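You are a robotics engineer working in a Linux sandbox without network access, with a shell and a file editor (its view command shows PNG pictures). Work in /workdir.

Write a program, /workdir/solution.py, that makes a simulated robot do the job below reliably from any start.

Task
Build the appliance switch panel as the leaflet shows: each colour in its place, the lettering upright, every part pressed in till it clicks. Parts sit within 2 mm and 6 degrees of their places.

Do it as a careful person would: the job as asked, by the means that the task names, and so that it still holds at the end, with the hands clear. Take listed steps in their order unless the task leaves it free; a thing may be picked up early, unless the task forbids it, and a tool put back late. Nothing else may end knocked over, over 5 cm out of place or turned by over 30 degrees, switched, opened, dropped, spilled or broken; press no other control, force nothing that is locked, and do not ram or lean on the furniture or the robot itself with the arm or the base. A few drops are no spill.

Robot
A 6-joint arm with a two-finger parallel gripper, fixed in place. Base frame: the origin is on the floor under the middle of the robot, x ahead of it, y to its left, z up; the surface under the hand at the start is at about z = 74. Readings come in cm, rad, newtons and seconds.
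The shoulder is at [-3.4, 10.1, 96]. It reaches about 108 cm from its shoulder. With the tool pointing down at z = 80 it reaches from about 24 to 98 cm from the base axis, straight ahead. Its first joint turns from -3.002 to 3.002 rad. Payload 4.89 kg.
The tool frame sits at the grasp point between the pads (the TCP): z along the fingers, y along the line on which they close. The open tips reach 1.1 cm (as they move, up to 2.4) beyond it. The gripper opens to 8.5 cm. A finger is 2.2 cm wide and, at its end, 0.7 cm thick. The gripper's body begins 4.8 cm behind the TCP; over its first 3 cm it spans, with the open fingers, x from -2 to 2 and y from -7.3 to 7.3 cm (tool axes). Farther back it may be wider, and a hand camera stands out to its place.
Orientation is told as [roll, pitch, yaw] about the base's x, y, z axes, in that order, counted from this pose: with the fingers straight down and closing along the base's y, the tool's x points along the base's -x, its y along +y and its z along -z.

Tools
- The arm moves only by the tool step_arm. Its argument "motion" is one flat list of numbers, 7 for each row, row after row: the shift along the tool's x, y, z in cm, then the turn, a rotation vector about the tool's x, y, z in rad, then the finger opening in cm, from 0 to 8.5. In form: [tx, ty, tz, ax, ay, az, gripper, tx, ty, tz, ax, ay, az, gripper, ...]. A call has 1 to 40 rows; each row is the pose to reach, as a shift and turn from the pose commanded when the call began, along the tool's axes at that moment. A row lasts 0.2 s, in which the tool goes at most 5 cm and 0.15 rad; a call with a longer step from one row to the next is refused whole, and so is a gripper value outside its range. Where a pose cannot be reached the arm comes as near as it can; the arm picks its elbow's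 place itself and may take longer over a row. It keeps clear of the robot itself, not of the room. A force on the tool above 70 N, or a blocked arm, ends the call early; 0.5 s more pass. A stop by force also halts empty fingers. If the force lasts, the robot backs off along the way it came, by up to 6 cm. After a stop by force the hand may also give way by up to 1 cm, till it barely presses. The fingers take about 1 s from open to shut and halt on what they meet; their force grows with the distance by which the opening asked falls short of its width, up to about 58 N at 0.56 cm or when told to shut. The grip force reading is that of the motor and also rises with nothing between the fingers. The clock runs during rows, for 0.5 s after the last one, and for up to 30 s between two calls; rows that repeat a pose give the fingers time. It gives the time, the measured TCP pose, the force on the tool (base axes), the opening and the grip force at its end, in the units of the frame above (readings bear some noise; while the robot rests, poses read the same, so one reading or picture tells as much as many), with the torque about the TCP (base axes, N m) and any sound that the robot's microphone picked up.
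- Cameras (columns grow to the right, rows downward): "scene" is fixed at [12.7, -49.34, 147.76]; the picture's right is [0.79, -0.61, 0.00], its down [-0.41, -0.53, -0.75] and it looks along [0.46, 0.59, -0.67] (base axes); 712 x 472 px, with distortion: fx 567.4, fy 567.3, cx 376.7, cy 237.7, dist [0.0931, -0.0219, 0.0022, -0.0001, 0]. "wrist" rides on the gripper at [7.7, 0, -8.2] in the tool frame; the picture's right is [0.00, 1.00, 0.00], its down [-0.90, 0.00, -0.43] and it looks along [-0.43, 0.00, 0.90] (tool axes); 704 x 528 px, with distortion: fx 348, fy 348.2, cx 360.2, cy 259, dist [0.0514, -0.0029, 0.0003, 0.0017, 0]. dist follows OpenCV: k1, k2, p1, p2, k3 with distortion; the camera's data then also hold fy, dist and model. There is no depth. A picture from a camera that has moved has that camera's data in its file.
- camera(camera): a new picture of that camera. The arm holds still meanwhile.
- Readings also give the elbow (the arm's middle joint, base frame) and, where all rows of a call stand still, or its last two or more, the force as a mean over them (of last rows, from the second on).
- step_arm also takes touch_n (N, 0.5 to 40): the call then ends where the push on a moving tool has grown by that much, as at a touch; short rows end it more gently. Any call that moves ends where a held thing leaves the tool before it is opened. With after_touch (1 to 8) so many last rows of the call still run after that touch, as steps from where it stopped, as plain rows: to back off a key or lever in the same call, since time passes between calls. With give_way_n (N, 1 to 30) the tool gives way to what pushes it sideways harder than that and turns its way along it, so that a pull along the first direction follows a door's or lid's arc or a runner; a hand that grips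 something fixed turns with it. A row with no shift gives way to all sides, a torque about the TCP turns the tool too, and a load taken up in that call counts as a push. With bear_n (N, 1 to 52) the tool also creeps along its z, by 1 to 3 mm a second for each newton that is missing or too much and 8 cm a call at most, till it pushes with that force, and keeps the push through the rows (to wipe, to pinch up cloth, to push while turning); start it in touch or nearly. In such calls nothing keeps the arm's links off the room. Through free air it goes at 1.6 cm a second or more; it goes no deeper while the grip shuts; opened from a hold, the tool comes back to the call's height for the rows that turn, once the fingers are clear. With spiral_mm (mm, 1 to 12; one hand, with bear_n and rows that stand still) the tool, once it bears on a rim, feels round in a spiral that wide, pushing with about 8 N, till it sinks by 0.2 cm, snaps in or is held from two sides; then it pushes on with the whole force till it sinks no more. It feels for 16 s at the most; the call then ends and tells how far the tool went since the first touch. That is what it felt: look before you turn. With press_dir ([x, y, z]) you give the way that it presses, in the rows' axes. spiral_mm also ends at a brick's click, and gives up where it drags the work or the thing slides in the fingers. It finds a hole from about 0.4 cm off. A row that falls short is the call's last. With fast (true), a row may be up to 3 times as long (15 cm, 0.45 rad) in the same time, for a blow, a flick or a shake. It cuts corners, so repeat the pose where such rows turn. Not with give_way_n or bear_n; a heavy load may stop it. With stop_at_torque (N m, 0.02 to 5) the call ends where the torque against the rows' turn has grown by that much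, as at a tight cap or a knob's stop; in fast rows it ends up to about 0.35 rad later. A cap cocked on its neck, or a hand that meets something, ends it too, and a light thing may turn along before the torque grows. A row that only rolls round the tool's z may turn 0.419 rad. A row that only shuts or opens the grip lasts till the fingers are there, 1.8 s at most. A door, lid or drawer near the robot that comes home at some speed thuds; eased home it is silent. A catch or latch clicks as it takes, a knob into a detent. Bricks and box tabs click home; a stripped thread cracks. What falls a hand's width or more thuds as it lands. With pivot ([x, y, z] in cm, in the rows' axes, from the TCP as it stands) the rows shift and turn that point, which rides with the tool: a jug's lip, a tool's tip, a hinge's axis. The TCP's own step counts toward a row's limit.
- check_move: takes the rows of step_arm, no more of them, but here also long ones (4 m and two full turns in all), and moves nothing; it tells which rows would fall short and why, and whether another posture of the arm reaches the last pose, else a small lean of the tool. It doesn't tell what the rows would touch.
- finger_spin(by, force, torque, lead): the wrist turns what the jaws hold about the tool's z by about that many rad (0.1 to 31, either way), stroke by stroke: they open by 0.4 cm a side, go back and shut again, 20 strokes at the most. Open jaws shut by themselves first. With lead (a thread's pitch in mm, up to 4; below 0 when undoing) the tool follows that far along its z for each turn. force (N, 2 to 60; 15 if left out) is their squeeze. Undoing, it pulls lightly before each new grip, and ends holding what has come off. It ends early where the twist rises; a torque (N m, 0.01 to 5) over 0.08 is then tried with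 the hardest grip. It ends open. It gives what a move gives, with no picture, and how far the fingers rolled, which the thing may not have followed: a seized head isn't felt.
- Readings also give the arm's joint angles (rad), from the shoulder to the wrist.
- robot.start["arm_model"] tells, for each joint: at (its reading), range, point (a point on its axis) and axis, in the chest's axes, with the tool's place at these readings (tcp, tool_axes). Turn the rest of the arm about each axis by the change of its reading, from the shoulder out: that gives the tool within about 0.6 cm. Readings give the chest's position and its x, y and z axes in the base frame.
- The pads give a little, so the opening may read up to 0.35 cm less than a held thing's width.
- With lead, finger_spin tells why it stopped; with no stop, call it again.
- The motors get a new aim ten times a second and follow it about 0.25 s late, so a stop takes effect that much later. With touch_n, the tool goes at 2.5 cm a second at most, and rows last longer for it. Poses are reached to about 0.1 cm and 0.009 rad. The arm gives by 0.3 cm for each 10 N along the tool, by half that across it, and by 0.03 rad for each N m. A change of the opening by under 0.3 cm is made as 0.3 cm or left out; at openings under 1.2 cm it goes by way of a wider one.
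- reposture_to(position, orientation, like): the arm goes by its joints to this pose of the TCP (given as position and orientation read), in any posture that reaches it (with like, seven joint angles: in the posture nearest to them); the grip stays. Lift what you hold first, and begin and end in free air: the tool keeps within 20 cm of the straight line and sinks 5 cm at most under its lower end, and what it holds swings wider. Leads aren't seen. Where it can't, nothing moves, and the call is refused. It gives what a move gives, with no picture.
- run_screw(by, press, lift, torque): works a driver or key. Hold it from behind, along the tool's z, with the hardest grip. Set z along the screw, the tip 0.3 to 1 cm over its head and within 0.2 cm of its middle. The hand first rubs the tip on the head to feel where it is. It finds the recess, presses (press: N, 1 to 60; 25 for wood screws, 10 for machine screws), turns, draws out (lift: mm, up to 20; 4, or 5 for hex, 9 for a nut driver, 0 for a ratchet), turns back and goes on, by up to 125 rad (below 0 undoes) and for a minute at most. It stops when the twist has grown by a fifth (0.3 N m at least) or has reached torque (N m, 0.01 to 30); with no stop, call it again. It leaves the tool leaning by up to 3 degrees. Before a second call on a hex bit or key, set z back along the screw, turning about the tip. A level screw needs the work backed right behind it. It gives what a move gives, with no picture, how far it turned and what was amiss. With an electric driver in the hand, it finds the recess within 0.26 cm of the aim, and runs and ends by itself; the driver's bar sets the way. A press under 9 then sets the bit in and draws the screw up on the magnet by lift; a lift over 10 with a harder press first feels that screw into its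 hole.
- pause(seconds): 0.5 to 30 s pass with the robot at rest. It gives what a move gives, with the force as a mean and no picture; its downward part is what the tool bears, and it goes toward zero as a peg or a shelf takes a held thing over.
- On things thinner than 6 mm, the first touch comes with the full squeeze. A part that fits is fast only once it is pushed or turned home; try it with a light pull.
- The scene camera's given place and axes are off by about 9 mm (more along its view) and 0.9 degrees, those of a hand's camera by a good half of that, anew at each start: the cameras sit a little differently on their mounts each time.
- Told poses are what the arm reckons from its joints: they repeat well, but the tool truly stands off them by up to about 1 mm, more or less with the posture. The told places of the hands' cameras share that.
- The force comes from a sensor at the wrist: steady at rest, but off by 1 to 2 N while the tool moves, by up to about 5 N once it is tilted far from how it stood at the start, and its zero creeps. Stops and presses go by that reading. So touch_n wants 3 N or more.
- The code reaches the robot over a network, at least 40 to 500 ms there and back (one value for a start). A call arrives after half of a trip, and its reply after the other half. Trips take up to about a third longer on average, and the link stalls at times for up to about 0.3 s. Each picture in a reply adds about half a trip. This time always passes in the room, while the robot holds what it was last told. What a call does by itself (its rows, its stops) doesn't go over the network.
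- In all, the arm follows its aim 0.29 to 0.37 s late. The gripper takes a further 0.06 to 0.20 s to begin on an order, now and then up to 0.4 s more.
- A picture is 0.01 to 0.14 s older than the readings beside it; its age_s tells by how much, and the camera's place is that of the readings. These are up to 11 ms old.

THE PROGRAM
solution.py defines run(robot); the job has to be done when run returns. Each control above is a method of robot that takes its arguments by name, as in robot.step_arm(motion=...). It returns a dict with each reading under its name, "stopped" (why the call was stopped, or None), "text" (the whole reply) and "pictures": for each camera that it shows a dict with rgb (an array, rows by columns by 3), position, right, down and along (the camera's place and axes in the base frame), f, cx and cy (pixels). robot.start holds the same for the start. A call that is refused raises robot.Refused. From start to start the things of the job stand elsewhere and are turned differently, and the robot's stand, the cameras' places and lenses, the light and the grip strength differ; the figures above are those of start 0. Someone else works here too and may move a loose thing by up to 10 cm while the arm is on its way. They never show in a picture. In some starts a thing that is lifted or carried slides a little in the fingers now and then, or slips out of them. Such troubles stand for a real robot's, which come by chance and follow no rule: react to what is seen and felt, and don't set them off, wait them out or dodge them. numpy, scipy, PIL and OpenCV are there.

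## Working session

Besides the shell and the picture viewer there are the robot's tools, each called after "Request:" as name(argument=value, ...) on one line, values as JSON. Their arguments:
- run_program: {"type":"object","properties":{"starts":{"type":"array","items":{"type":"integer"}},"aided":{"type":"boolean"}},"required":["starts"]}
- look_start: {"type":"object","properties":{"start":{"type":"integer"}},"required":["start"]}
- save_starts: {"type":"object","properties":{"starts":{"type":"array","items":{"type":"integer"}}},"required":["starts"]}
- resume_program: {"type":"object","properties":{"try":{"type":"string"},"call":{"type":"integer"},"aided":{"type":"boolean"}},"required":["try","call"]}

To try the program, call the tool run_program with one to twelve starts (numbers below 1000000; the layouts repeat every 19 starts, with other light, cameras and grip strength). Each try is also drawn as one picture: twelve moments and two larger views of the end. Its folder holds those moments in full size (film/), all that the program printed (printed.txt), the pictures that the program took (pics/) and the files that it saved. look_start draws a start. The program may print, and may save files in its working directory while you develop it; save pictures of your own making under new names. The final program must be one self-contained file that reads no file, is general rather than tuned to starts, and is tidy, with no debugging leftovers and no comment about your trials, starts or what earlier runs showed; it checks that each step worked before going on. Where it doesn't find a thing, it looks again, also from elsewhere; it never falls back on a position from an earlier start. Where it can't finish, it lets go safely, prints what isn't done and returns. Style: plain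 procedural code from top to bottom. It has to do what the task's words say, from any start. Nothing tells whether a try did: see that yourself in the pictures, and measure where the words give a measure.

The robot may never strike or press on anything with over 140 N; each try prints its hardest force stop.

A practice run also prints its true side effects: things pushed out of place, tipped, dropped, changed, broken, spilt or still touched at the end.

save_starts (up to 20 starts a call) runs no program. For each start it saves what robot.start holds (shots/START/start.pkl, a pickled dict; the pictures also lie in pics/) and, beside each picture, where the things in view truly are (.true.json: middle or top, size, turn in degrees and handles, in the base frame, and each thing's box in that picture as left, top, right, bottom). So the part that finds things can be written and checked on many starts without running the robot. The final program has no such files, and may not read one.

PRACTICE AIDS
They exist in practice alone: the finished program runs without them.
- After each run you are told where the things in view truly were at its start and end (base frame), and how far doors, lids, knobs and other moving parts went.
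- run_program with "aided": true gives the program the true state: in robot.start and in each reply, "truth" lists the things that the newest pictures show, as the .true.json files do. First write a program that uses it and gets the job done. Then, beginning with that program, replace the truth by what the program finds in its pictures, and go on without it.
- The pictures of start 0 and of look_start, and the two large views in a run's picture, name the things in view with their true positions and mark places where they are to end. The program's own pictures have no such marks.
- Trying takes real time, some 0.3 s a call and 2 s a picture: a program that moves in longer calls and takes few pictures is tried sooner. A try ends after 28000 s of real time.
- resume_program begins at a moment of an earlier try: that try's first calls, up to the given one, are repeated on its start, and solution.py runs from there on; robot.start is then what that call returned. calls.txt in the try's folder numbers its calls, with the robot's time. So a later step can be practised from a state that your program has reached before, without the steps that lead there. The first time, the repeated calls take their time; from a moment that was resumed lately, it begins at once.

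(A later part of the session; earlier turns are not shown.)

```bash
cd /workdir && ls && ls src dev && wc -l src/* && cat src/a_math.py src/b_models.py src/c_arm.py
```

```text
__pycache__
dev
pics
runs
shots
solution.py
src
start0
dev:
base.py
build.sh
cal.pkl
collect.py
dl.py
e1.py
e2.py
e3.py
env.py
g1.py
g2.py
g3.py
g4.py
geo.py
he.pkl
hook.py
leaf.pkl
log.sh
mk_leaf.py
mont.py
plan.py
refit.py
t1.py
t2.py
t3.py
t4.py
tri.py
vis.py

src:
a_math.py
b_models.py
c_arm.py
d_camera.py
e_find.py
f_clear.py
g_look.py
h_handle.py
i_seat.py
   78 src/a_math.py
  151 src/b_models.py
  109 src/c_arm.py
  215 src/d_camera.py
  257 src/e_find.py
   92 src/f_clear.py
  180 src/g_look.py
  212 src/h_handle.py
  162 src/i_seat.py
 1456 total
import cv2
import numpy as np
from scipy.optimize import least_squares
from scipy.spatial import ConvexHull
from scipy.spatial.transform import Rotation

# Lengths are in cm, angles in rad, forces in N. A pose is a 4x4 matrix.
X, Y, Z = np.eye(3)
DOWN = np.diag([-1.0, 1.0, -1.0])
DEG = np.pi / 180
TABLE = 74.0

state = {}


class Stuck(Exception):
    """A step that cannot be carried out."""


# ---------------------------------------------------------------- geometry

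def rot(vector):
    return cv2.Rodrigues(np.array(vector, float))[0]


def rotvec(R):
    return Rotation.from_matrix(R).as_rotvec()


def pose(p=(0, 0, 0), R=np.eye(3)):
    T = np.eye(4)
    T[:3, :3], T[:3, 3] = R, p
    return T


def inv(T):
    return pose(-T[:3, :3].T @ T[:3, 3], T[:3, :3].T)


def apply(T, points):
    return np.asarray(points) @ T[:3, :3].T + T[:3, 3]


def shifted(T, by):
    return pose(T[:3, 3] + by, T[:3, :3])


def spun(T, angle):
    """T turned about its own z."""
    return T @ pose(R=rot(Z * angle))


def nudged(T, v):
    """T moved by v[:3] and turned about its own origin by v[3:], in base axes."""
    return pose(T[:3, 3] + v[:3], rot(v[3:]) @ T[:3, :3])


def difference(A, B):
    """The nudge that takes pose B to pose A."""
    return np.r_[A[:3, 3] - B[:3, 3], rotvec(A[:3, :3] @ B[:3, :3].T)]


def norm(v):
    return np.linalg.norm(v, axis=-1)


def unit(v):
    return v / np.maximum(norm(v), 1e-12)[..., None]


def wrap(angle):
    return (angle + np.pi) % (2 * np.pi) - np.pi


def lattice(*axes):
    return np.stack(np.meshgrid(*axes, indexing="ij"), -1).reshape(-1, len(axes)).astype(float)


# ---------------------------------------------------------------- the kit

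def solid(colour, *levels, at=(0, 0)):
    """A convex solid, built up from levels (z, half length, half width) or (z, radius)."""
    circle = np.array([[np.cos(a), np.sin(a)] for a in np.arange(24) * 15 * DEG])
    square = np.array([[1, 1], [-1, 1], [-1, -1], [1, -1]])
    outline = square if len(levels[0]) == 3 else circle
    V = np.array([np.c_[outline * half + at, np.full(len(outline), z)] for z, *half in levels], float)
    W = np.roll(V, -1, 1)
    sides = unit(np.cross((W - V)[:-1], V[1:] - V[:-1]))
    lid = np.tile(Z, (1, len(outline), 1))
    faces = np.concatenate([-lid, sides, lid])
    rings = np.stack([V, W, faces[:-1], faces[1:]], 2).reshape(-1, 4, 3)
    ribs = np.stack([V[:-1], V[1:], sides, np.roll(sides, 1, 1)], 2).reshape(-1, 4, 3)
    planes = np.c_[sides.reshape(-1, 3), (sides * V[:-1]).sum(-1).ravel()]
    return {
        "colour": colour,
        "corners": V.reshape(-1, 3),
        "edges": np.concatenate([rings, ribs]),
        "planes": np.vstack([planes, [0, 0, -1, -levels[0][0]], [0, 0, 1, levels[-1][0]]]),
    }


def brick(colour, x0, x1, y0, y1, z0, z1):
    half = abs(x1 - x0) / 2, abs(y1 - y0) / 2
    return solid(colour, (z0, *half), (z1, *half), at=((x0 + x1) / 2, (y0 + y1) / 2))


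def contains(body, points, margin=0.0):
    return (points @ body["planes"][:, :3].T - body["planes"][:, 3] < margin).all(-1)


def shape(solids, gap=0.25):
    """Solids with samples (point, direction, both face normals) of the edges that can show."""
    samples = []
    for body in solids:
        rows = []
        for a, b, n1, n2 in body["edges"]:
            count = max(1, int(norm(b - a) / gap))
            rows += [(a + (b - a) * (i + 0.5) / count, unit(b - a), n1, n2) for i in range(count)]
        rows = np.array(rows)
        aside = 0.03 * unit(rows[:, 2] - rows[:, 3])
        for other in solids:
            if other["colour"] == body["colour"]:
                keep = ~contains(other, rows[:, 0] + aside, -1e-3) & ~contains(other, rows[:, 0] - aside, -1e-3)
                rows, aside = rows[keep], aside[keep]
        samples.append(rows)
    return {"solids": solids, "samples": np.concatenate(samples),
            "corners": np.concatenate([body["corners"] for body in solids])}


def box_shape():
    solids = [brick("wood", -9, 9, -10, 10, 0, 1.2), brick("pale", -7.03, 7.03, -7.03, 7.03, 1.2, 1.5),
              brick("red", 5.84, 7.03, 5.84, 7.03, 4.7, 5.5)]
    for s, mark in ((1, "green"), (-1, "blue")):
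        solids += [brick("pale", s * 7.03, s * 7.3, -7.3, 7.3, 1.2, 5.5),
                   brick("pale", -7.03, 7.03, s * 7.03, s * 7.3, 1.2, 5.5),
                   solid("hole", (1.48, 1.02), (1.505, 1.02), at=(-2, s * 2.4)),
                   solid(mark, (1.48, 0.34, 1.5), (1.52, 0.34, 1.5), at=(3, s * 2.8))]
        for t in (1, -1):
            solids += [brick("pale", s * 5.46, s * 7.03, t * 5.46, t * 7.03, 1.5, 4.7),
                       solid("pale", (1.5, 0.12, 2.08), (1.88, 0.12, 2.08), at=(3 + t * 0.8, s * 2.8)),
                       solid("pale", (1.5, 0.92, 0.12), (1.88, 0.92, 0.12), at=(3, s * 2.8 + t * 2.2))]
    return shape(solids, 0.5)


def plate_solids(colour, half, bar, rail, end, thick, notch=0.0):
    """A square plate with two windows, one on each side of its middle bar."""
    return [brick(colour, -bar, bar, -end, end, 0, thick),
            brick(colour, -half, -rail, -end, end, 0, thick),
            brick(colour, rail, half, -end, end, 0, thick),
            brick(colour, -half, half, -half, -end, 0, thick),
            brick(colour, -half, 0, end, half, 0, thick),
            brick(colour, 0, half, end, half - notch, 0, thick),
            brick(colour, 0, half - notch, end, half, 0, thick)]


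def module_shape(colour, top):
    """The lamp's end is +x, and z counts from the underside of the flange."""
    solids = [solid("dark", (-2.0, 1.65, 1.0), (-1.67, 1.8, 1.15), (0, 1.8, 1.15)),
              solid("dark", (0, 2.1, 1.21), (0.17, 2.1, 1.21)),
              solid(colour, (0.17, 1.5, 1.2), (1.15, 1.5, 1.2))]
    tops = {"rocker": solid(colour, (1.15, 1.11, 0.9), (1.4, 1.11, 0.9)),
            "spindle": solid("pale", (1.15, 0.3), (2.08, 0.3)),
            "pocket": solid("hole", (1.13, 1.1, 0.65), (1.155, 1.1, 0.65))}
    return shape(solids + [tops[top]])


def block_shape(colour):
    return shape([solid(colour, (0, 0.5, 1.9), (0.25, 0.6, 2.0), (1.4, 0.6, 2.0))])


BOX = box_shape()
BOX_FLOOR = shape([body for body in BOX["solids"] if body["colour"] in ("hole", "green", "blue")])
LEAFLET_FOOT = shape([brick("pale", 0, 3, -21, 21, 0, 0.1), brick("table", -3, 0, -24, 24, 0, 0.1),
                      brick("table", 0, 3, 21, 24, 0, 0.1), brick("table", 0, 3, -24, -21, 0, 0.1)], 2)
SHAPES = {
    "box": BOX,
    "stand": shape([brick("wood", -6.3, 6.3, -8.2, 8.2, 0, 1.0)], 2),
    "leaflet": shape([brick("pale", 0.55 * z - 0.5, 20, -21.5, 21.5, z, z + 3.5) for z in np.arange(0, 28, 3.5)], 9),
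    "grommet": shape([solid("dark", (0, 0.78), (0.4, 0.98), (0.81, 1.0)),
                      solid("dark", (0.81, 1.25), (1.72, 1.25), (2.03, 0.9))]),
    "earth block": block_shape("green"),
    "neutral block": block_shape("blue"),
    "frame": shape(plate_solids("pale", 6.95, 1.26, 4.95, 5.01, 0.8, notch=1.23)
                   + [brick("red", 5.8, 6.8, 3.57, 5.6, 0.78, 0.81)], 0.5),
    "oven": module_shape("red", "rocker"),
    "hob": module_shape("orange", "rocker"),
    "fridge": module_shape("blue", "rocker"),
    "dishwasher": module_shape("green", "rocker"),
    "dimmer": module_shape("pale", "spindle"),
    "fan": module_shape("pale", "spindle"),
    "microwave": module_shape("yellow", "rocker"),
    "fuse": module_shape("brown", "pocket"),
    "cover": shape(plate_solids("pale", 7.5, 1.53, 4.69, 5.14, 0.7), 0.5),
    "knob": shape([solid("dark", (0, 1.05), (1.32, 1.05), (1.4, 0.9))]),
    "carrier": shape([solid("red", (0, 0.93, 0.45), (0.31, 1.06, 0.6), (1.15, 1.06, 0.6)),
                      solid("red", (1.15, 1.2, 0.8), (1.33, 1.2, 0.8), (1.88, 1.115, 0.73))]),
}
PLATES = ("frame", "cover")
MODULES = ("oven", "hob", "fridge", "dishwasher", "dimmer", "fan", "microwave", "fuse")
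ROCKERS = ("oven", "hob", "fridge", "dishwasher", "microwave")
ROUND = ("grommet", "knob")
SMALL = MODULES + ROUND + ("earth block", "neutral block", "carrier")

# The leaflet's steps: each part with its place in the box's frame.
STEPS = [
    ("grommet", (-2, 2.4, 0.7)), ("grommet", (-2, -2.4, 0.7)),
    ("earth block", (3, 2.8, 1.5)), ("neutral block", (3, -2.8, 1.5)),
    ("frame", (0, 0, 4.7)),
    *[(name, (3.1 if i < 4 else -3.1, 3.75 - 2.5 * (i % 4), 5.5)) for i, name in enumerate(MODULES)],
    ("cover", (0, 0, 5.75)),
    ("knob", (-3.1, 3.75, 6.76)), ("knob", (-3.1, 1.25, 6.76)),
    ("carrier", (-3.1, -3.75, 5.65)),
]

# How a part is held for fitting, across its x: the width there and the point between the fingertips.
# Then heights over its place: where it is lined up, where it would meet the rim of its seat, and
# below which it is inside that seat.
FITTING = {
    "grommet": {"width": 2.5, "tips": (0, 0, 1.05), "hover": 3.0, "rim": 0.8, "inside": 0.55},
    "earth block": {"width": 1.2, "tips": (0, 0, 0.62), "hover": 2.5, "rim": 0.4, "inside": 0.26},
    "neutral block": {"width": 1.2, "tips": (0, 0, 0.62), "hover": 2.5, "rim": 0.4, "inside": 0.26},
    "frame": {"width": 3.52, "tips": (0, 0, 0.17), "hover": 2.2, "rim": 0.8, "inside": 0.6},
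    **dict.fromkeys(MODULES, {"width": 3.0, "tips": (0, 0, 0.35), "hover": 4.8, "rim": 2.0, "inside": 1.72}),
    "cover": {"width": 3.06, "tips": (0, -0.4, 0.4), "hover": 2.8, "rim": 0.9, "inside": 0.6},
    "knob": {"width": 2.1, "tips": (0, 0, 0.5), "hover": 2.2, "rim": 0.85, "inside": 0.55},
    "carrier": {"width": 2.38, "tips": (0, 0, 1.2), "hover": 3.2, "rim": 1.0, "inside": 0.75},
}


# ---------------------------------------------------------------- the arm

def read_arm_model(start):
    model = start["arm_model"]
    chest = pose(start["chest position"], np.array(start["chest axes"]).T)
    used = [i for i, axis in enumerate(model["axis"]) if any(axis)]
    state["arm"] = {
        "at": np.array(model["at"])[used],
        "range": np.array(model["range"])[used],
        "points": apply(chest, np.array(model["point"])[used]),
        "axes": unit(np.array(model["axis"])[used] @ chest[:3, :3].T),
        "tool": reported_pose(start),
    }


def forward(q):
    """The tool's pose, and each joint's point and axis, at joint angles q."""
    arm, T, points, axes = state["arm"], np.eye(4), [], []
    for turn, point, axis in zip(q - arm["at"], arm["points"], arm["axes"]):
        points.append(T[:3, :3] @ point + T[:3, 3])
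        axes.append(T[:3, :3] @ axis)
        R = rot(axis * turn)
        T = T @ pose(point - R @ point, R)
    return T @ arm["tool"], np.array(points), np.array(axes)


def bearing(p):
    offset = p - state["arm"]["points"][0]
    return np.arctan2(offset[1], offset[0])


def lean_and_yaw(T):
    """The tool's lean (a level rotation vector) and its yaw, unwrapped about the wrist's middle."""
    axis = np.cross(-Z, T[:3, 2])
    lean = unit(axis) * np.arctan2(norm(axis), -T[2, 2])
    R = rot(-lean) @ T[:3, :3] @ DOWN
    middle = bearing(T[:3, 3]) - 0.25
    return np.r_[lean[:2], middle + wrap(np.arctan2(R[1, 0], R[0, 0]) - middle)]


def joints_for(T):
    """Joint angles for a tool pose in the present posture, or None if out of easy reach."""
    arm = state["arm"]
    q = arm["at"].copy()
    q[0] += bearing(T[:3, 3]) - bearing(arm["tool"][:3, 3])
    q[5] += q[0] - arm["at"][0] - lean_and_yaw(T)[2] + lean_and_yaw(arm["tool"])[2]
    for _ in range(25):
        now, points, axes = forward(q)
        error = difference(T, now)
        if norm(error[:3]) < 0.05 and norm(error[3:]) < 0.002:
            low, high = arm["range"].T
            free = (q > low + 0.12).all() and (q < high - 0.12).all()
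            return q if free and q[2] > 0.25 and np.sin(q[4]) > 0.35 else None
        J = np.c_[np.cross(axes, now[:3, 3] - points), 30 * axes].T
        step = np.linalg.solve(J.T @ J + 0.5 * np.eye(6), J.T @ (error * [1, 1, 1, 30, 30, 30]))
        q = q + step / max(1, np.abs(step).max() / 0.4)
    return None


def reported_pose(reply):
    return pose(reply["position"], Rotation.from_euler("xyz", reply["orientation"]).as_matrix() @ DOWN)


def between(A, B, step, turn=0.13):
    """Evenly spaced poses from A (left out) to B."""
    a, b = lean_and_yaw(A), lean_and_yaw(B)
    way = B[:3, 3] - A[:3, 3]
    count = max(1, int(np.ceil(max(norm(way) / step, norm(b - a) / turn))))
    poses = []
    for share in np.arange(1, count + 1) / count:
        c = a + (b - a) * share
        poses.append(pose(A[:3, 3] + way * share, rot([c[0], c[1], 0]) @ rot(Z * c[2]) @ DOWN))
    return poses


def move(*targets, opening=None, step=4.0, **options):
    """Takes the tool through the target poses; returns False if it was stopped on the way."""
    if opening is not None:
        state["opening"] = float(np.clip(opening, 0, 8.5))
    rows = []
    for target in targets:
        rows += between(rows[-1] if rows else state["aim"], target, step)
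    for first in range(0, len(rows), 40):
        part, origin = rows[first:first + 40], state["aim"]
        motion = []
        for row in part:
            local = inv(origin) @ row
            motion += [*local[:3, 3], *rotvec(local[:3, :3]), state["opening"]]
        reply = state["robot"].step_arm(motion=[float(v) for v in motion], **options)
        state.update(reply=reply, tool=reported_pose(reply), aim=part[-1])
        state["heard"] += str(reply.get("heard", "")) + " "
        if reply["stopped"] or "bear_n" in options:
            state["aim"] = state["tool"]
            return not reply["stopped"]
    return True


def settle(target, **options):
    """Brings the measured pose onto the target by small corrections in free air."""
    for _ in range(4):
        error = difference(target, state["tool"])
        if norm(error[:3]) < 0.035 and norm(error[3:]) < 0.004:
            break
        state["aim"] = state["tool"]
        if not move(target, target, **options):
            return False
    return True
```

```bash
cd /workdir && cat src/d_camera.py src/e_find.py
```

```text
# ---------------------------------------------------------------- the hand camera

def finger_reach(opening):
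    """How far the fingertips stand beyond the TCP."""
    return np.sqrt(33.06 - (opening / 2 - 0.55) ** 2) - 3.3


def finger_outlines(opening):
    """Corners of convex pieces that hold the fingers and their links, in the tool frame."""
    inner, tip = opening / 2, finger_reach(opening)
    pieces = []
    for side in (1, -1):
        pad = lattice([-1.12, 1.12], [inner, inner + 0.8], [tip - 3.9, tip])
        back = lattice([-0.85, 0.85], [inner + 0.7, inner + 1.5], [tip - 4.5, tip - 0.2])
        link = np.vstack([lattice([-1.5, 1.5], [inner, inner + 2.2], [tip - 3.7]),
                          lattice([-1.9, 1.9], [inner - 0.3, inner + 3.3], [tip - 4.8]),
                          lattice([-2, 2], [0.5, 7.4], [-6.5])])
        pieces += [piece * [1, side, 1] for piece in (pad, back, link)]
    return pieces + [lattice([-2, 2], [-4, 4], [-7, -4.8])]


def camera_pose(view, skew):
    return view["told"] @ pose(skew[:3], rot(skew[3:]))


def project(view, points):
    """Pixels of points that are given in the camera's frame."""
    depth = np.maximum(points[..., 2], 0.5)
    x, y = points[..., 0] / depth, points[..., 1] / depth
    k1, k2, p1, p2, k3 = view["dist"]
    r = np.minimum(x * x + y * y, 4)
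    s = 1 + r * (k1 + r * (k2 + r * k3))
    return np.stack([view["cx"] + view["f"] * (x * s + 2 * p1 * x * y + p2 * (r + 2 * x * x)),
                     view["cy"] + view["fy"] * (y * s + p1 * (r + 2 * y * y) + 2 * p2 * x * y)], -1)


def pixels(view, points):
    return project(view, apply(inv(view["eye"]), points))


def on_level(view, uv, height):
    """Where the rays of these pixels meet a level plane."""
    K = np.array([[view["f"], 0, view["cx"]], [0, view["fy"], view["cy"]], [0, 0, 1]])
    flat = cv2.undistortPoints(np.array(uv, float).reshape(-1, 1, 2), K, np.array(view["dist"]))[:, 0]
    eye = view["eye"]
    rays = np.c_[flat, np.ones(len(flat))] @ eye[:3, :3].T
    return eye[:3, 3] + rays * ((height - eye[2, 3]) / np.minimum(rays[:, 2], -1e-3))[:, None]


def paint(canvas, uv, value=1):
    hull = cv2.convexHull(np.round(np.clip(uv, -2000, 2000) * 16).astype(np.int32))
    cv2.fillConvexPoly(canvas, hull, value, cv2.LINE_8, 4)


def block_out(view, outlines, margin=3):
    """The same view, with the convex pieces given by their corners left out of account."""
    mask = np.zeros(view["free"].shape, np.uint8)
    eye = inv(view["eye"])
    for corners in outlines:
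        local = apply(eye, corners)
        if local[:, 2].max() > 1:
            paint(mask, project(view, local))
    mask = cv2.dilate(mask, np.ones((2 * margin + 1,) * 2, np.uint8))
    return {**view, "free": view["free"] & (mask == 0)}


def make_view(picture, opening):
    view = dict(picture)
    view["told"] = pose(picture["position"], np.c_[picture["right"], picture["down"], picture["along"]])
    view["tool"] = view["told"] @ inv(state["mount"])
    view["eye"] = camera_pose(view, state["skew"])
    view["image"] = cv2.GaussianBlur(np.asarray(picture["rgb"], np.float32), (0, 0), 0.8)
    view["free"] = np.ones(view["image"].shape[:2], bool)
    margin = 3 if state["skew"].any() else 20
    return block_out(view, [apply(view["tool"], piece) for piece in finger_outlines(opening)], margin)


def sample(image, uv):
    grid = uv.reshape(len(uv), -1, 2).astype(np.float32)
    values = cv2.remap(image, grid, None, cv2.INTER_LINEAR, borderMode=cv2.BORDER_REPLICATE)
    return values.reshape(*uv.shape[:-1], *image.shape[2:])


def in_picture(view, uv, border=5):
    height, width = view["free"].shape
    seen = (uv > border).all(-1) & (uv < [width - 1 - border, height - 1 - border]).all(-1)
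    column, row = np.round(uv[seen]).astype(int).T
    seen[seen] = view["free"][row, column]
    return seen


# ---------------------------------------------------------------- fitting shapes to edges

def hidden(solids, points, eye):
    """Which points a solid hides from the eye."""
    out = np.zeros(len(points), bool)
    for body in solids:
        normals, offsets = body["planes"][:, :3], body["planes"][:, 3]
        rate = (eye - points) @ normals.T + 1e-9
        t = (offsets - 0.015 - points @ normals.T) / rate
        out |= np.where(rate < 0, t, 0).max(1) < np.where(rate > 0, t, 1).min(1)
    return out


def visible_edges(view, model, M):
    """Edge points in sight, with pixels and normals; M takes the model into the camera's frame."""
    E, eye = model["samples"], inv(M)[:3, 3]
    a, b = (E[:, 2:] * (eye - E[:, :1])).sum(-1).T
    E = E[(a * b < 0) | ((a > 0) & ((E[:, 2] * E[:, 3]).sum(1) < 0.85))]
    E = E[in_picture(view, project(view, apply(M, E[:, 0])))]
    E = E[~hidden(model["solids"], E[:, 0], eye)]
    uv = project(view, apply(M, E[:, 0]))
    along = unit(project(view, apply(M, E[:, 0] + 0.01 * E[:, 1])) - uv)
    return E[:, 0], uv, along[:, ::-1] * [-1, 1]


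def find_edges(view, uv, normals, reach):
    """The offset to the likeliest edge along each normal, and a weight for it."""
    if not len(uv):
        return np.zeros(0), np.zeros(0)
    steps = np.arange(-2 * reach - 1.5, 2 * reach + 1.6, 0.5)
    line = uv[:, None] + steps[:, None] * normals[:, None]
    along = (normals[:, ::-1] * [1, -1])[:, None]
    profile = sum(sample(view["image"], line + k * along) for k in (-1, 0, 1)) / 3
    slope = norm(profile[:, 2:] - profile[:, :-2])
    a, b, c, steps = slope[:, :-2], slope[:, 1:-1], slope[:, 2:], steps[2:-2]
    merit = np.where((b >= a) & (b > c), np.sqrt(b) * np.exp(-0.5 * (steps / reach) ** 2), 0)
    best = np.arange(len(uv)), merit.argmax(1)
    offsets = steps[best[1]] + 0.25 * (a - c)[best] / np.minimum((a - 2 * b + c)[best], -1e-6)
    return offsets, np.where(merit[best] > 0, np.clip((b[best] - 2) / 12, 0, 1), 0)


def best_shift(view, model, T, span, depths=(0,)):
    """T moved by up to span cm across the line of sight, and by one of the depths along it,
    to where its edges match best."""
    eye = view["eye"]
    best = 0, T
    for depth in depths:
        trial = shifted(T, depth * unit(T[:3, 3] - eye[:3, 3]))
        points, uv, normals = visible_edges(view, model, inv(eye) @ trial)
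        if len(uv) < 10:
            continue
        scale = view["f"] / apply(inv(eye) @ trial, points)[:, 2].mean()
        steps = np.arange(-np.ceil(span * scale), np.ceil(span * scale) + 1)
        shifts = lattice(steps, steps)
        thin = slice(None, None, 1 + len(uv) // 200)
        at, across = uv[thin, None] + shifts, normals[thin, None]
        slope = norm(sample(view["image"], at + across) - sample(view["image"], at - across))
        merit = np.sqrt(np.minimum(slope, 60)).mean(0)
        if merit.max() > best[0]:
            best = merit.max(), shifted(trial, eye[:3, :2] @ shifts[merit.argmax()] / scale)
    return best[1]


def fit(pairs, place, spread, reaches):
    """Adjusts a vector v so that, for each (view, model) of pairs, the model at place(v) in the
    camera's frame lies on the view's edges. spread is the expected size of v's entries.
    Returns v and the share of edge points that were matched."""
    spread = np.array(spread, float)
    v = np.zeros(len(spread))
    for reach in reaches:
        found = []
        for (view, model), M in zip(pairs, place(v)):
            points, uv, normals = visible_edges(view, model, M)
            offsets, weights = find_edges(view, uv, normals, reach)
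            found.append((view, points, uv + offsets[:, None] * normals, normals, weights))
        weights = np.concatenate([row[4] for row in found])
        if weights.sum() < 8:
            return v, 0.0

        def misses(v):
            return np.concatenate([((project(view, apply(M, points)) - goal) * normals).sum(1)
                                   for (view, points, goal, normals, _), M in zip(found, place(v))])

        miss = misses(v)
        J = np.stack([misses(v + step) - miss for step in np.diag(spread) * 0.01], 1) / 0.01
        u = np.zeros(len(v))
        for _ in range(4):
            w = weights / (1 + ((miss + J @ u) / (0.4 * reach)) ** 2)
            u = -np.linalg.solve(J.T * w @ J + 4 * np.eye(len(v)), J.T * w @ miss + 4 * v / spread)
        v = v + u * spread
    return v, float(np.mean((np.abs(miss + J @ u) < 1) & (weights > 0.15)))


def fit_pose(views, model, T, spread, reaches=(3, 2, 1.5, 1, 1)):
    """The model's pose near T that matches the views' edges, and how well it does."""
    eyes = [inv(view["eye"]) for view in views]
    v, match = fit([(view, model) for view in views], lambda v: [eye @ nudged(T, v) for eye in eyes],
                   spread, reaches)
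    return nudged(T, v), match


def calibrate(views, box):
    """Finds the camera's offset on its mount and the box's pose; returns the pose and its match."""
    spread = np.array([0.6, 0.6, 0.8, 0.01, 0.01, 0.01, 1, 1, 0.03, 0.0003, 0.0003, 0.03])

    def place(v):
        return [inv(camera_pose(view, state["skew"] + v[:6])) @ nudged(box, v[6:]) for view in views]

    for model, span in ((BOX_FLOOR, 2.7), (BOX_FLOOR, 0.8), (BOX, 0.4)):
        views = [{**view, "eye": camera_pose(view, state["skew"])} for view in views]
        depths = np.linspace(-span, span, 7)
        seen = [inv(view["eye"]) @ best_shift(view, model, box, span, depths) for view in views]

        def misses(v):
            rows = [(M - S)[:3, 3] / [0.05, 0.05, 0.2] for M, S in zip(place(v), seen)]
            return np.r_[np.ravel(rows), v / spread]

        v = least_squares(misses, np.zeros(12), x_scale=spread, loss="soft_l1").x
        state["skew"], box = state["skew"] + v[:6], nudged(box, v[6:])
    v, match = fit([(view, BOX) for view in views], place, spread, (4, 3, 2, 2, 1.5, 1, 1, 1))
    state["skew"] = state["skew"] + v[:6]
    return nudged(box, v[6:]), match


# ---------------------------------------------------------------- finding things

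# Colours in log space: hue in degrees, strength and its spread, spread across the hue,
# and lightness against the table nearby with its spread.
COLOURS = {
    "table": (49, 0.35, 0.06, 0.02, -0.03, 0.18),
    "dark": (30, 0.03, 0.09, 0.04, -0.85, 0.26),
    "pale": (45, 0.0, 0.08, 0.035, 0.28, 0.3),
    "wood": (60, 0.21, 0.04, 0.02, 0.12, 0.15),
    "hole": (45, 0.32, 0.12, 0.06, -0.8, 0.45),
    "brown": (34, 0.36, 0.11, 0.035, -0.15, 0.28),
    "red": (6, 0.85, 0.22, 0.08, 0.15, 0.28),
    "orange": (51, 0.87, 0.22, 0.09, 0.28, 0.25),
    "yellow": (83, 1.05, 0.3, 0.07, 0.3, 0.25),
    "green": (137, 0.6, 0.16, 0.14, -0.1, 0.3),
    "blue": (237, 0.55, 0.16, 0.08, 0.05, 0.3),
}


def hue_axes(colour):
    return rot(Z * COLOURS[colour][0] * DEG)[:2, :2].astype(np.float32)


TABLE_CHROMA = hue_axes("table")[:, 0] * COLOURS["table"][1]


def chroma_and_light(image):
    logs = np.log(image + 8)
    return logs[..., :2] - logs[..., 1:], logs.max(-1)


def colour_cast(view):
    """The camera's tint, from the bare table that fills most of the view."""
    chroma = chroma_and_light(view["image"])[0][view["free"]][::7]
    usual = np.median(chroma, 0)
    for _ in range(3):
        usual = np.median(chroma[norm(chroma - usual) < 0.1], 0)
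    return usual - TABLE_CHROMA


def colour_evidence(view):
    """For each colour a map that is positive where a pixel has it and is not bare table."""
    chroma, light = chroma_and_light(view["image"])
    chroma = chroma - state["cast"]
    bare = ((norm(chroma - TABLE_CHROMA) < 0.12) & view["free"]).astype(np.float32)
    sums = cv2.resize(np.dstack([light * bare, bare]), None, fx=1 / 8, fy=1 / 8, interpolation=cv2.INTER_AREA)
    sums = cv2.GaussianBlur(sums, (0, 0), 5) + 0.02 * sums.mean((0, 1)) + np.float32([5e-4, 1e-4])
    light = light - cv2.resize(sums[..., 0] / sums[..., 1], bare.shape[::-1])
    glaring = view["image"].min(-1) > 228
    chroma[glaring], light[glaring] = 0, np.maximum(light[glaring], 0.5)
    costs = {}
    for colour, (_, strength, along, across, lightness, spread) in COLOURS.items():
        turned = cv2.transform(chroma, hue_axes(colour).T)
        costs[colour] = 0.5 * (((turned[..., 0] - strength) / along) ** 2 + (turned[..., 1] / across) ** 2
                               + ((light - lightness) / spread) ** 2)
    bar = np.minimum(costs["table"] - 1, 4.5)
    evidence = {colour: np.clip(bar - cost, -2.5, 3.5) for colour, cost in costs.items()}
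    return {**evidence, "table": np.clip(4.5 - costs["table"], -2.5, 3.5), "light": light}


def middle(model):
    return (model["corners"].min(0) + model["corners"].max(0)) / 2


def radius(model):
    return norm(model["corners"] - middle(model)).max()


def resting(model, up):
    """The model's pose at rest on z = 0, over the origin, with its axis 'up' on top."""
    faces = ConvexHull(model["corners"] - middle(model)).equations
    under = faces[np.argmax(faces[:, :3] @ up / faces[:, 3])]
    R = Rotation.align_vectors([-Z], [under[:3]])[0].as_matrix()
    return pose(-Z * under[3] - R @ middle(model), R)


def turned_about(T, point, angle):
    return pose(point, rot(Z * angle)) @ shifted(T, -point)


def window(view, centre, half, cells):
    """The evidence within half cm of a point, resampled to so many cells for each cm."""
    uv = pixels(view, centre)
    zoom = cells * apply(inv(view["eye"]), centre)[2] / view["f"]
    size = 2 * int(half * cells * 1.25) + 1
    corner = uv - (size // 2) / zoom
    warp = np.c_[zoom * np.eye(2), -zoom * corner]
    maps = {colour: cv2.warpAffine(values * view["free"], warp, (size, size)) for colour, values in view["evidence"].items()}
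    return {"view": view, "maps": maps, "corner": corner, "zoom": zoom, "cells": cells}


def stamp(maps, model, uv, eye_height):
    """Slides a model's silhouette, given by its corners' pixels about a centre, over evidence maps.
    Returns the best score and the centre's pixel there."""
    half = min(int(np.abs(uv).max()) + 4, (min(maps["table"].shape) - 1) // 2)
    labels = np.zeros((2 * half + 1,) * 2, np.uint8)
    pieces = np.split(uv + half, np.cumsum([len(body["corners"]) for body in model["solids"]])[:-1])
    colours = list(dict.fromkeys(body["colour"] for body in model["solids"]))
    for body, piece in sorted(zip(model["solids"], pieces),
                              key=lambda pair: -np.abs(pair[0]["corners"][[0, -1], 2] - eye_height).min()):
        paint(labels, piece, 1 + colours.index(body["colour"]))
    rim = (cv2.dilate(labels, np.ones((7, 7), np.uint8)) > 0) & (labels == 0)
    scores = 0
    for index, colour in enumerate(colours, 1):
        inside = (labels == index).astype(np.float32)
        kernel = inside - rim * np.float32(0.5 * inside.sum() / max(1, (labels > 0).sum()))
        scores = scores + cv2.matchTemplate(maps[colour], kernel, cv2.TM_CCORR)
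    _, score, _, place = cv2.minMaxLoc(scores)
    return score, np.array(place) + half


def correlate(patch, model, T):
    """The best score for the model, turned as in T, anywhere in a window, and its pose there."""
    view, centre = patch["view"], apply(T, middle(model))
    uv = pixels(view, np.vstack([centre, apply(T, model["corners"])]))
    eye_height = apply(inv(T), view["eye"][:3, 3])[2]
    score, place = stamp(patch["maps"], model, (uv[1:] - uv[0]) * patch["zoom"], eye_height)
    found = on_level(view, [place / patch["zoom"] + patch["corner"]], centre[2])[0]
    return score / patch["cells"] ** 2, shifted(T, found - centre)


def plan_view(views, centre, half, colours, cell=0.35):
    """The views' mean evidence on a level grid about centre; rows run along y, columns along x."""
    steps = np.arange(-half, half, cell)
    grid = centre + np.dstack([*np.meshgrid(steps, steps), np.zeros((len(steps),) * 2)])
    sums, count = dict.fromkeys(colours, 0), 0.01
    for view in views:
        uv = pixels(view, grid)
        seen = in_picture(view, uv).astype(np.float32)
        count = count + seen
        for colour in colours:
            sums[colour] = sums[colour] + sample(view["evidence"][colour], uv) * seen
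    return grid, {colour: sums[colour] / count for colour in colours}


def search_flat(views, model, centre, span, turns=(-180, 180)):
    """The pose of a large, flat thing whose marked face is level with centre, within span cm of it."""
    colours = {"table"} | {body["colour"] for body in model["solids"]}
    grid, maps = plan_view(views, centre, span + radius(model) + 2, colours)
    cell = grid[0, 1, 0] - grid[0, 0, 0]

    def trial(degrees):
        R = rot(Z * degrees * DEG)
        score, (column, row) = stamp(maps, model, (model["corners"] @ R.T)[:, :2] / cell, 100)
        return score, degrees, pose(grid[row, column] * [1, 1, 0] + Z * TABLE, R)

    rough = max(map(trial, np.arange(*turns, 6)), key=lambda option: option[0])[1]
    return max(map(trial, rough + np.arange(-4, 5)), key=lambda option: option[0])[2]


def find_plate(views, name, centre, span):
    """The frame or the cover, on its stand or on the table."""
    model = SHAPES[name]
    T = search_flat(views, model, centre * [1, 1, 0] + Z * (TABLE + 1.8), span, (-180, 180) if name == "frame" else (-90, 90))
    view = max(views, key=lambda view: share_in_sight(view, name, shifted(T, Z)))
    T = best_shift(view, model, shifted(T, Z), 0.6, np.arange(-0.9, 2, 0.3))
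    T, match = fit_pose([view], model, T, [0.3, 0.3, 0.3, 0.03, 0.03, 0.03], (4, 3, 2, 1.5, 1, 1))
    return {"name": name, "pose": T, "match": match, "sight": share_in_sight(view, name, T)}


def search(view, names, centre, span):
    """The likeliest of the named things, at rest within span cm of centre."""
    size = max(radius(SHAPES[name]) for name in names)
    patch = window(view, centre, size + span + 0.5, 20 / size)
    level = pose(centre * [1, 1, 0] + Z * TABLE)
    trials = []
    for name in names:
        for index, (rest, turns) in enumerate(RESTS[name]):
            score, T = max((correlate(patch, SHAPES[name], level @ pose(R=rot(Z * yaw)) @ rest)
                            for yaw in np.arange(0, turns, 15) * DEG), key=lambda option: option[0])
            odds = 1 if index == 0 else 0.8
            trials.append((score * odds, odds, name, T))
    found = []
    for _, odds, name, T in sorted(trials, key=lambda trial: -trial[0])[:4]:
        model = SHAPES[name]
        centre = apply(T, middle(model))
        patch = window(view, centre, size + 1, 30 / size)
        score, T = max((correlate(patch, model, turned_about(T, centre, yaw * DEG)) for yaw in range(-9, 10, 3)),
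                       key=lambda option: option[0])
        T, match = fit_pose([view], model, T, [0.3, 0.3, 0.01, 0.02, 0.02, 0.1])
        area = (silhouette(view, name, T) & view["free"]).sum() * (patch["zoom"] / patch["cells"]) ** 2
        found.append({"name": name, "pose": T, "match": match, "rank": score * odds * (1 + match),
                      "merit": score / max(area, 1), "sight": share_in_sight(view, name, T)})
    return max(found, key=lambda thing: thing["rank"])


def outlines(name, T):
    return [apply(T, body["corners"]) for body in SHAPES[name]["solids"]]


def silhouette(view, name, T):
    mask = np.zeros(view["free"].shape, np.uint8)
    for corners in outlines(name, T):
        paint(mask, pixels(view, corners))
    return mask > 0


def share_in_sight(view, name, T):
    return in_picture(view, pixels(view, apply(T, SHAPES[name]["samples"][:, 0]))).mean()


def head_lightness(view, T):
    """How light the upper face of a module's head is, against the table."""
    points = lattice(np.linspace(-1, 1, 6), np.linspace(-1, 1, 6), np.linspace(-1, 1, 6)) * 0.7
    up = np.argmax(np.abs(T[2, :3]))
    points[:, up] = np.sign(T[2, up])
    uv = pixels(view, apply(T, points * [1.5, 1.2, 0.49] + Z * 0.66))
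    return np.median(sample(view["evidence"]["light"], uv))


def small_parts(view, centre, reach):
    """The small parts that a view shows within reach cm of centre."""
    vivid = np.max([view["evidence"][colour] for colour in set(TINTS.values())], 0) > 1
    scale = view["f"] / norm(view["eye"][:3, 3] - centre)
    density = cv2.GaussianBlur((vivid & view["free"]).astype(np.float32), (0, 0), 0.6 * scale)
    rows, columns = np.nonzero((density == cv2.dilate(density, np.ones((9, 9)))) & (density > 0.3))
    parts = []
    for row, column in sorted(zip(rows, columns), key=lambda at: -density[at]):
        seed = on_level(view, [(column, row)], TABLE + 1.2)[0]
        if norm((seed - centre)[:2]) > reach or not view["free"][row, column]:
            continue
        near = window(view, seed, 3.5, 4)["maps"]
        amount = {colour: (values > 1).sum() / 16 for colour, values in near.items()}
        names = [name for name in SMALL if amount[TINTS[name]] > (0.4 if name in MODULES else 1)
                 and (name not in MODULES or amount["dark"] + amount["hole"] > 1.5)]
        if not names or amount["table"] < 10:
            continue
        part = search(view, [name for name in names if name != "fan"], seed, 1.5)
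        if part["merit"] > 1.3 and part["match"] > 0.35:
            if part["name"] == "dimmer":
                part["lights"] = [head_lightness(view, part["pose"])]
            parts.append(part)
            view = block_out(view, outlines(part["name"], part["pose"]), 1)
    return parts


TINTS = {name: SHAPES[name]["solids"][2 if name in MODULES else 0]["colour"] for name in SMALL}


def rests(name):
    """Ways to lie on the table, each with the turn in degrees after which it looks the same."""
    if name in MODULES:
        ways = (-Y, 360), (Z, 180), (X, 360), (-Z, 180)
    elif name == "carrier":
        ways = (Z, 180), (Y, 360), (X, 360), (-Z, 180)
    elif name == "grommet":
        ways = (Z, 1), (rot(Z * 7.5 * DEG) @ X, 360), (-Z, 1)
    elif name == "knob":
        ways = (Z, 1), (rot(Z * 7.5 * DEG) @ X, 180)
    else:
        ways = (Z, 180), (X, 360)
    return [(resting(SHAPES[name], up), turns) for up, turns in ways]


RESTS = {name: rests(name) for name in SMALL}
```

```bash
cd /workdir && cat src/f_clear.py src/g_look.py
```

```text
# ---------------------------------------------------------------- keeping clear

def hand_balls(opening):
    """Rows (x, y, z, radius) that cover the hand, in the tool frame."""
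    inner, heights = opening / 2, finger_reach(opening) - np.arange(0, 4, 0.75)
    finger = np.vstack([lattice([-1.1, -0.4, 0.4, 1.1], [inner, inner + 0.75], heights, [0]),
                        lattice([-0.8, 0, 0.8], [inner + 1.45], heights - 0.2, [0]),
                        [[0, inner + 1.4, heights[0] - 5.4, 1.9], [0, 5.3, -7, 2], [0, 2, -7, 2.2]]])
    body = lattice([0], [0], [-11, -15, -19], [4.3])
    others = [[8.2, 0, -8.8, 2.6], [4.5, 0, -9, 2.6], [-4.6, 0, -8.3, 2.6], [0, 0, -24, 6.5]]
    return np.vstack([finger, finger * [1, -1, 1, 1], body, others])


def obstacles(but=None):
    """A box around each solid of each known thing: inverse poses and half sizes."""
    frames, halves = [], []
    for thing in state["fixed"] + state["loose"]:
        if thing is not but:
            for body in SHAPES[thing["name"]]["solids"]:
                frames.append(inv(thing["pose"] @ pose(middle(body))))
                halves.append(np.ptp(body["corners"], axis=0) / 2)
    return np.reshape(frames, (-1, 4, 4)), np.reshape(halves, (-1, 1, 3))


def distances(points, blocks):
    """From each point to the nearest obstacle."""
    frames, halves = blocks
    outside = np.abs(points @ frames[:, :3, :3].transpose(0, 2, 1) + frames[:, None, :3, 3]) - halves
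    return (norm(np.maximum(outside, 0)) + np.minimum(outside.max(-1), 0)).min(0, initial=99)


def clearance(T, opening, blocks, load=()):
    """The least gap from arm, hand and load (points in the tool frame) to an obstacle, and to the table."""
    q = joints_for(T)
    if q is None:
        return -9, -9
    hand, joints = hand_balls(opening), forward(q)[1]
    arm = np.vstack([joints[4], np.linspace(joints[3], joints[2], 5)])
    points = np.vstack([apply(T, hand[:, :3]), arm, apply(T, np.reshape(load, (-1, 3)))])
    radii = np.r_[hand[:, 3], np.full(len(arm), 7), np.zeros(len(load))]
    return (distances(points, blocks) - radii).min(), (points[:, 2] - radii).min() - TABLE


def load_points():
    if state["held"] is None:
        return ()
    points = SHAPES[state["held"]["name"]]["samples"][:, 0]
    return apply(state["held"]["pose"], points[::1 + len(points) // 100])


def raised(T, height):
    return shifted(T, Z * max(0, height - T[2, 3]))


def route(target, opening):
    """The corners of a low, free way to the target that rises and sinks only straight up and down."""
    start, blocks, load = state["aim"], obstacles(), load_points()
    axis = state["arm"]["points"][0]
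    for height in min(start[2, 3], target[2, 3]) + np.array([0, 2, 4, 6, 9, 12, 16, 21, 27]):
        A, B = raised(start, height), raised(target, height)
        halfway = between(A, B, 5)
        halfway = halfway[(len(halfway) - 1) // 2]
        outward = unit((halfway[:3, 3] - axis) * [1, 1, 0])
        for corners in ([A, B], [A, shifted(halfway, 12 * outward), B], [A, shifted(halfway, -12 * outward), B]):
            rows = [T for a, b in zip(corners, corners[1:]) for T in between(a, b, 2)]
            gaps = (clearance(T, opening, blocks, load) for T in rows[len(rows) // 2:] + rows[:len(rows) // 2])
            if all(gap > 1 and height_gap > 4.3 for gap, height_gap in gaps):
                return corners
    raise Stuck("no free way")


def go(*targets, **options):
    if not move(*targets, **options):
        raise Stuck(state["reply"]["stopped"])


def travel(target, opening=None):
    """Goes to a pose in free air."""
    state["aim"] = state["tool"]
    corners = route(target, max(state["reply"]["width"], opening or 0))
    if corners[0][2, 3] > state["aim"][2, 3] + 0.1 and opening not in (None, state["opening"]):
        go(corners[0])
    go(*corners, target, target, opening=opening)


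def rise(by):
    """Straight up, or as nearly so as the arm reaches."""
    inward = -unit((state["tool"][:3, 3] - state["arm"]["points"][0]) * [1, 1, 0])
    ends = [shifted(state["aim"], Z * by + inward * back) for back in (0, 0.5, 1, 2)]
    go(next((T for T in ends if joints_for(T) is not None), ends[-1]), step=2)


# ---------------------------------------------------------------- keeping track of the table

def place(thing):
    return apply(thing["pose"], middle(SHAPES[thing["name"]]))


def apart(a, b):
    return norm((a - b)[..., :2])


def without(view, things, margin=1):
    return block_out(view, [piece for thing in things for piece in outlines(thing["name"], thing["pose"])], margin)


def take_view():
    view = make_view(state["robot"].camera(camera="wrist")["pictures"]["wrist"], state["reply"]["width"])
    if state["cast"] is None:
        state["cast"] = colour_cast(view)
    return {**view, "evidence": colour_evidence(view)}


def view_pose(point, distance, yaw, pitch):
    """The tool pose from which the hand camera faces a point."""
    camera = pose(point, rot(Z * yaw) @ rot(Y * pitch * DEG) @ DOWN @ state["mount"][:3, :3])
    return camera @ pose(-Z * distance) @ inv(state["mount"])


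def look_at(point, distance, turn=0.0):
    """A view of a point from about that far, with the hand turned about so much from facing outward."""
    blocks = obstacles()
    for farther, aside, pitch in lattice([0, 4, 9], [turn, 0, 0.8, -0.8], [10, 0, -10, -20]):
        T = view_pose(point, distance + farther, 0.8 * bearing(point) + aside, pitch)
        gap, height = clearance(T, 8.5, blocks)
        if gap > 2 and height > 5:
            travel(T, 8.5)
            return take_view()
    raise Stuck("no place to look from")


def find_box():
    """Finds the box, and from several views of it the camera's true place on the hand."""
    for x, y, z in ((48, 5, 112), (52, -12, 110), (52, 22, 110), (60, 5, 110)):
        state.update(skew=np.zeros(6), cast=None, fixed=[])
        travel(pose((x, y, z), rot(Y * 10 * DEG) @ DOWN), 8.5)
        view = take_view()
        box = search_flat([view], BOX, np.array([x + 14, y, TABLE + 1.5]), 35)
        seen = best_shift(view, BOX, box, 1.2, np.arange(-2, 2.1))
        if fit_pose([view], BOX, seen, [0.5, 0.5, 0.5, 0.02, 0.02, 0.03])[1] < 0.52:
            continue
        state["fixed"], views = [{"name": "box", "pose": box}], []
        for yaw, pitch, distance in ((0, 0, 27), (90, 0, 19), (150, 8, 24), (0, 28, 21), (-90, 0, 19), (-45, -20, 22)):
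            T = view_pose(box[:3, 3] + 3 * Z, distance, yaw * DEG, pitch)
            if joints_for(T) is not None:
                travel(T)
                views.append(take_view())
        state["box"], match = calibrate(views, box)
        if match > 0.7:
            state["fixed"] = [{"name": "box", "pose": state["box"]}]
            return
    raise Stuck("the box was not found")


def forget(thing):
    state["loose"] = [other for other in state["loose"] if other is not thing]


def note_plate(views, name, centre, span):
    """Looks for the frame or the cover and enters it in the map."""
    others = [thing for thing in state["fixed"] if thing["name"] != "stand"]
    others += [thing for thing in state["loose"] if thing["name"] in PLATES and thing["name"] != name]
    plate = find_plate([without(view, others) for view in views], name, centre, span)
    if plate["match"] < 0.6 or plate["sight"] < 0.3:
        return []
    state["loose"] = [thing for thing in state["loose"] if thing["name"] != name] + [plate]
    stands = [thing for thing in state["fixed"] if thing["name"] == "stand"]
    if plate["pose"][2, 3] > TABLE + 0.6 and all(apart(place(stand), place(plate)) > 12 for stand in stands):
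        state["fixed"].append({"name": "stand", "pose": pose([*place(plate)[:2], TABLE], state["box"][:3, :3])})
    return [plate]


def name_pale_modules():
    """The dimmer and the fan module differ only in that the dimmer's head is lighter."""
    pale = sorted((thing for thing in state["loose"] if "lights" in thing), key=lambda thing: -np.mean(thing["lights"]))
    wanted = not any(thing["name"] == "dimmer" for thing in state["fixed"])
    for thing in pale:
        lighter = thing is pale[0] and (len(pale) > 1 or np.mean(thing["lights"]) > 0.36)
        thing["name"] = "dimmer" if wanted and lighter else "fan"


def lamp_contrast(view, T):
    """Positive if a rocker's white lamp is at the +x end, negative if it is at the other."""
    patch = lattice(np.linspace(0.55, 0.75, 3), np.linspace(-0.35, 0.35, 9), [1.4])
    ends = [sample(view["image"], pixels(view, apply(T, patch * [end, 1, 1]))).min(-1) for end in (1, -1)]
    return np.percentile(ends[0], 30) - np.percentile(ends[1], 30)


def upright(thing):
    return thing["pose"][2, 2] > 0.9


def note_small_parts(view, centre, reach, close=False):
    """Enters the parts that a view shows in the map; a close view also strikes out what has gone."""
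    view = without(view, state["fixed"] + [thing for thing in state["loose"] if thing["name"] in PLATES])
    found = small_parts(view, centre, reach)
    earlier = [thing for thing in state["loose"] if thing["name"] in SMALL]
    for part in found:
        twins = [old for old in earlier if apart(place(old), place(part)) < 1.8]
        earlier = [old for old in earlier if not any(old is twin for twin in twins)]
        if twins and part["sight"] < min(0.8, twins[0]["sight"]):
            continue
        for twin in twins:
            forget(twin)
            if "lights" in part:
                part["lights"] += twin.get("lights", [])
            if upright(part) and part["pose"][:3, 0] @ twin["pose"][:3, 0] < 0:
                part["pose"] = spun(part["pose"], np.pi)
        if part["name"] in ROCKERS and upright(part) and lamp_contrast(view, part["pose"]) < 0:
            part["pose"] = spun(part["pose"], np.pi)
        state["loose"].append(part)
    for old in earlier:
        if close and apart(place(old), centre) < reach - 2 and share_in_sight(view, old["name"], old["pose"]) > 0.85:
            forget(old)
    name_pale_modules()
    return found


def survey():
    """Looks over the whole table around the box, each time from other places."""
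    count = state["surveys"] = state["surveys"] + 1
    offset = np.array([[0, 0, 0], [4, 10, 0], [-6, -10, 0]])[(count - 1) % 3]
    box, views = state["box"][:3, 3], []
    for x, y in ((-16, -36), (-16, -12), (-16, 12), (-16, 36), (13, 36), (13, 12), (13, -12), (13, -36)):
        point = box + offset + [x, y, 0]
        try:
            views.append((look_at(point, 34, 0.35 * (count - 1) - 0.3 * bearing(point)), point))
        except Stuck:
            continue
    if not views:
        raise Stuck("the table cannot be seen")
    if count == 1:
        leaflet = search_flat([view for view, _ in views], LEAFLET_FOOT, box, 40, (-24, 25))
        state["fixed"].append({"name": "leaflet", "pose": leaflet})
    for name in reversed(PLATES):
        if not any(thing["name"] == name for thing in state["fixed"]):
            note_plate([view for view, _ in views], name, box, 50)
    for view, point in views:
        note_small_parts(view, point, 26)


def locate(name):
    """A loose part of that name, freshly seen from close by."""
    surveys = 0
    for attempt in range(12):
        known = [thing for thing in state["loose"] if thing["name"] == name]
        if not known:
            if surveys == 3:
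                break
            surveys += 1
            survey()
            continue
        guess = min(known, key=lambda thing: apart(place(thing), state["tool"][:3, 3]) + 100 * (thing["sight"] < 0.8))
        centre, turn = place(guess), (0, 0, 0.9, -0.9)[attempt % 4]
        if name in PLATES:
            found = note_plate([look_at(centre, 27, turn)], name, centre, 12)
        else:
            found = note_small_parts(look_at(centre, 20, turn), centre, 11, close=True)
        for part in found:
            if part["name"] == name and part["sight"] > 0.7 and apart(place(part), centre) < 5:
                if any(part is thing for thing in state["loose"]):
                    return part
        forget(guess)
        if not any(part["name"] == name for part in found):
            view = look_at(centre, 34, turn + 0.5)
            if name in PLATES:
                note_plate([view], name, centre, 20)
            else:
                note_small_parts(view, centre, 22)
    raise Stuck("it was not found")
```

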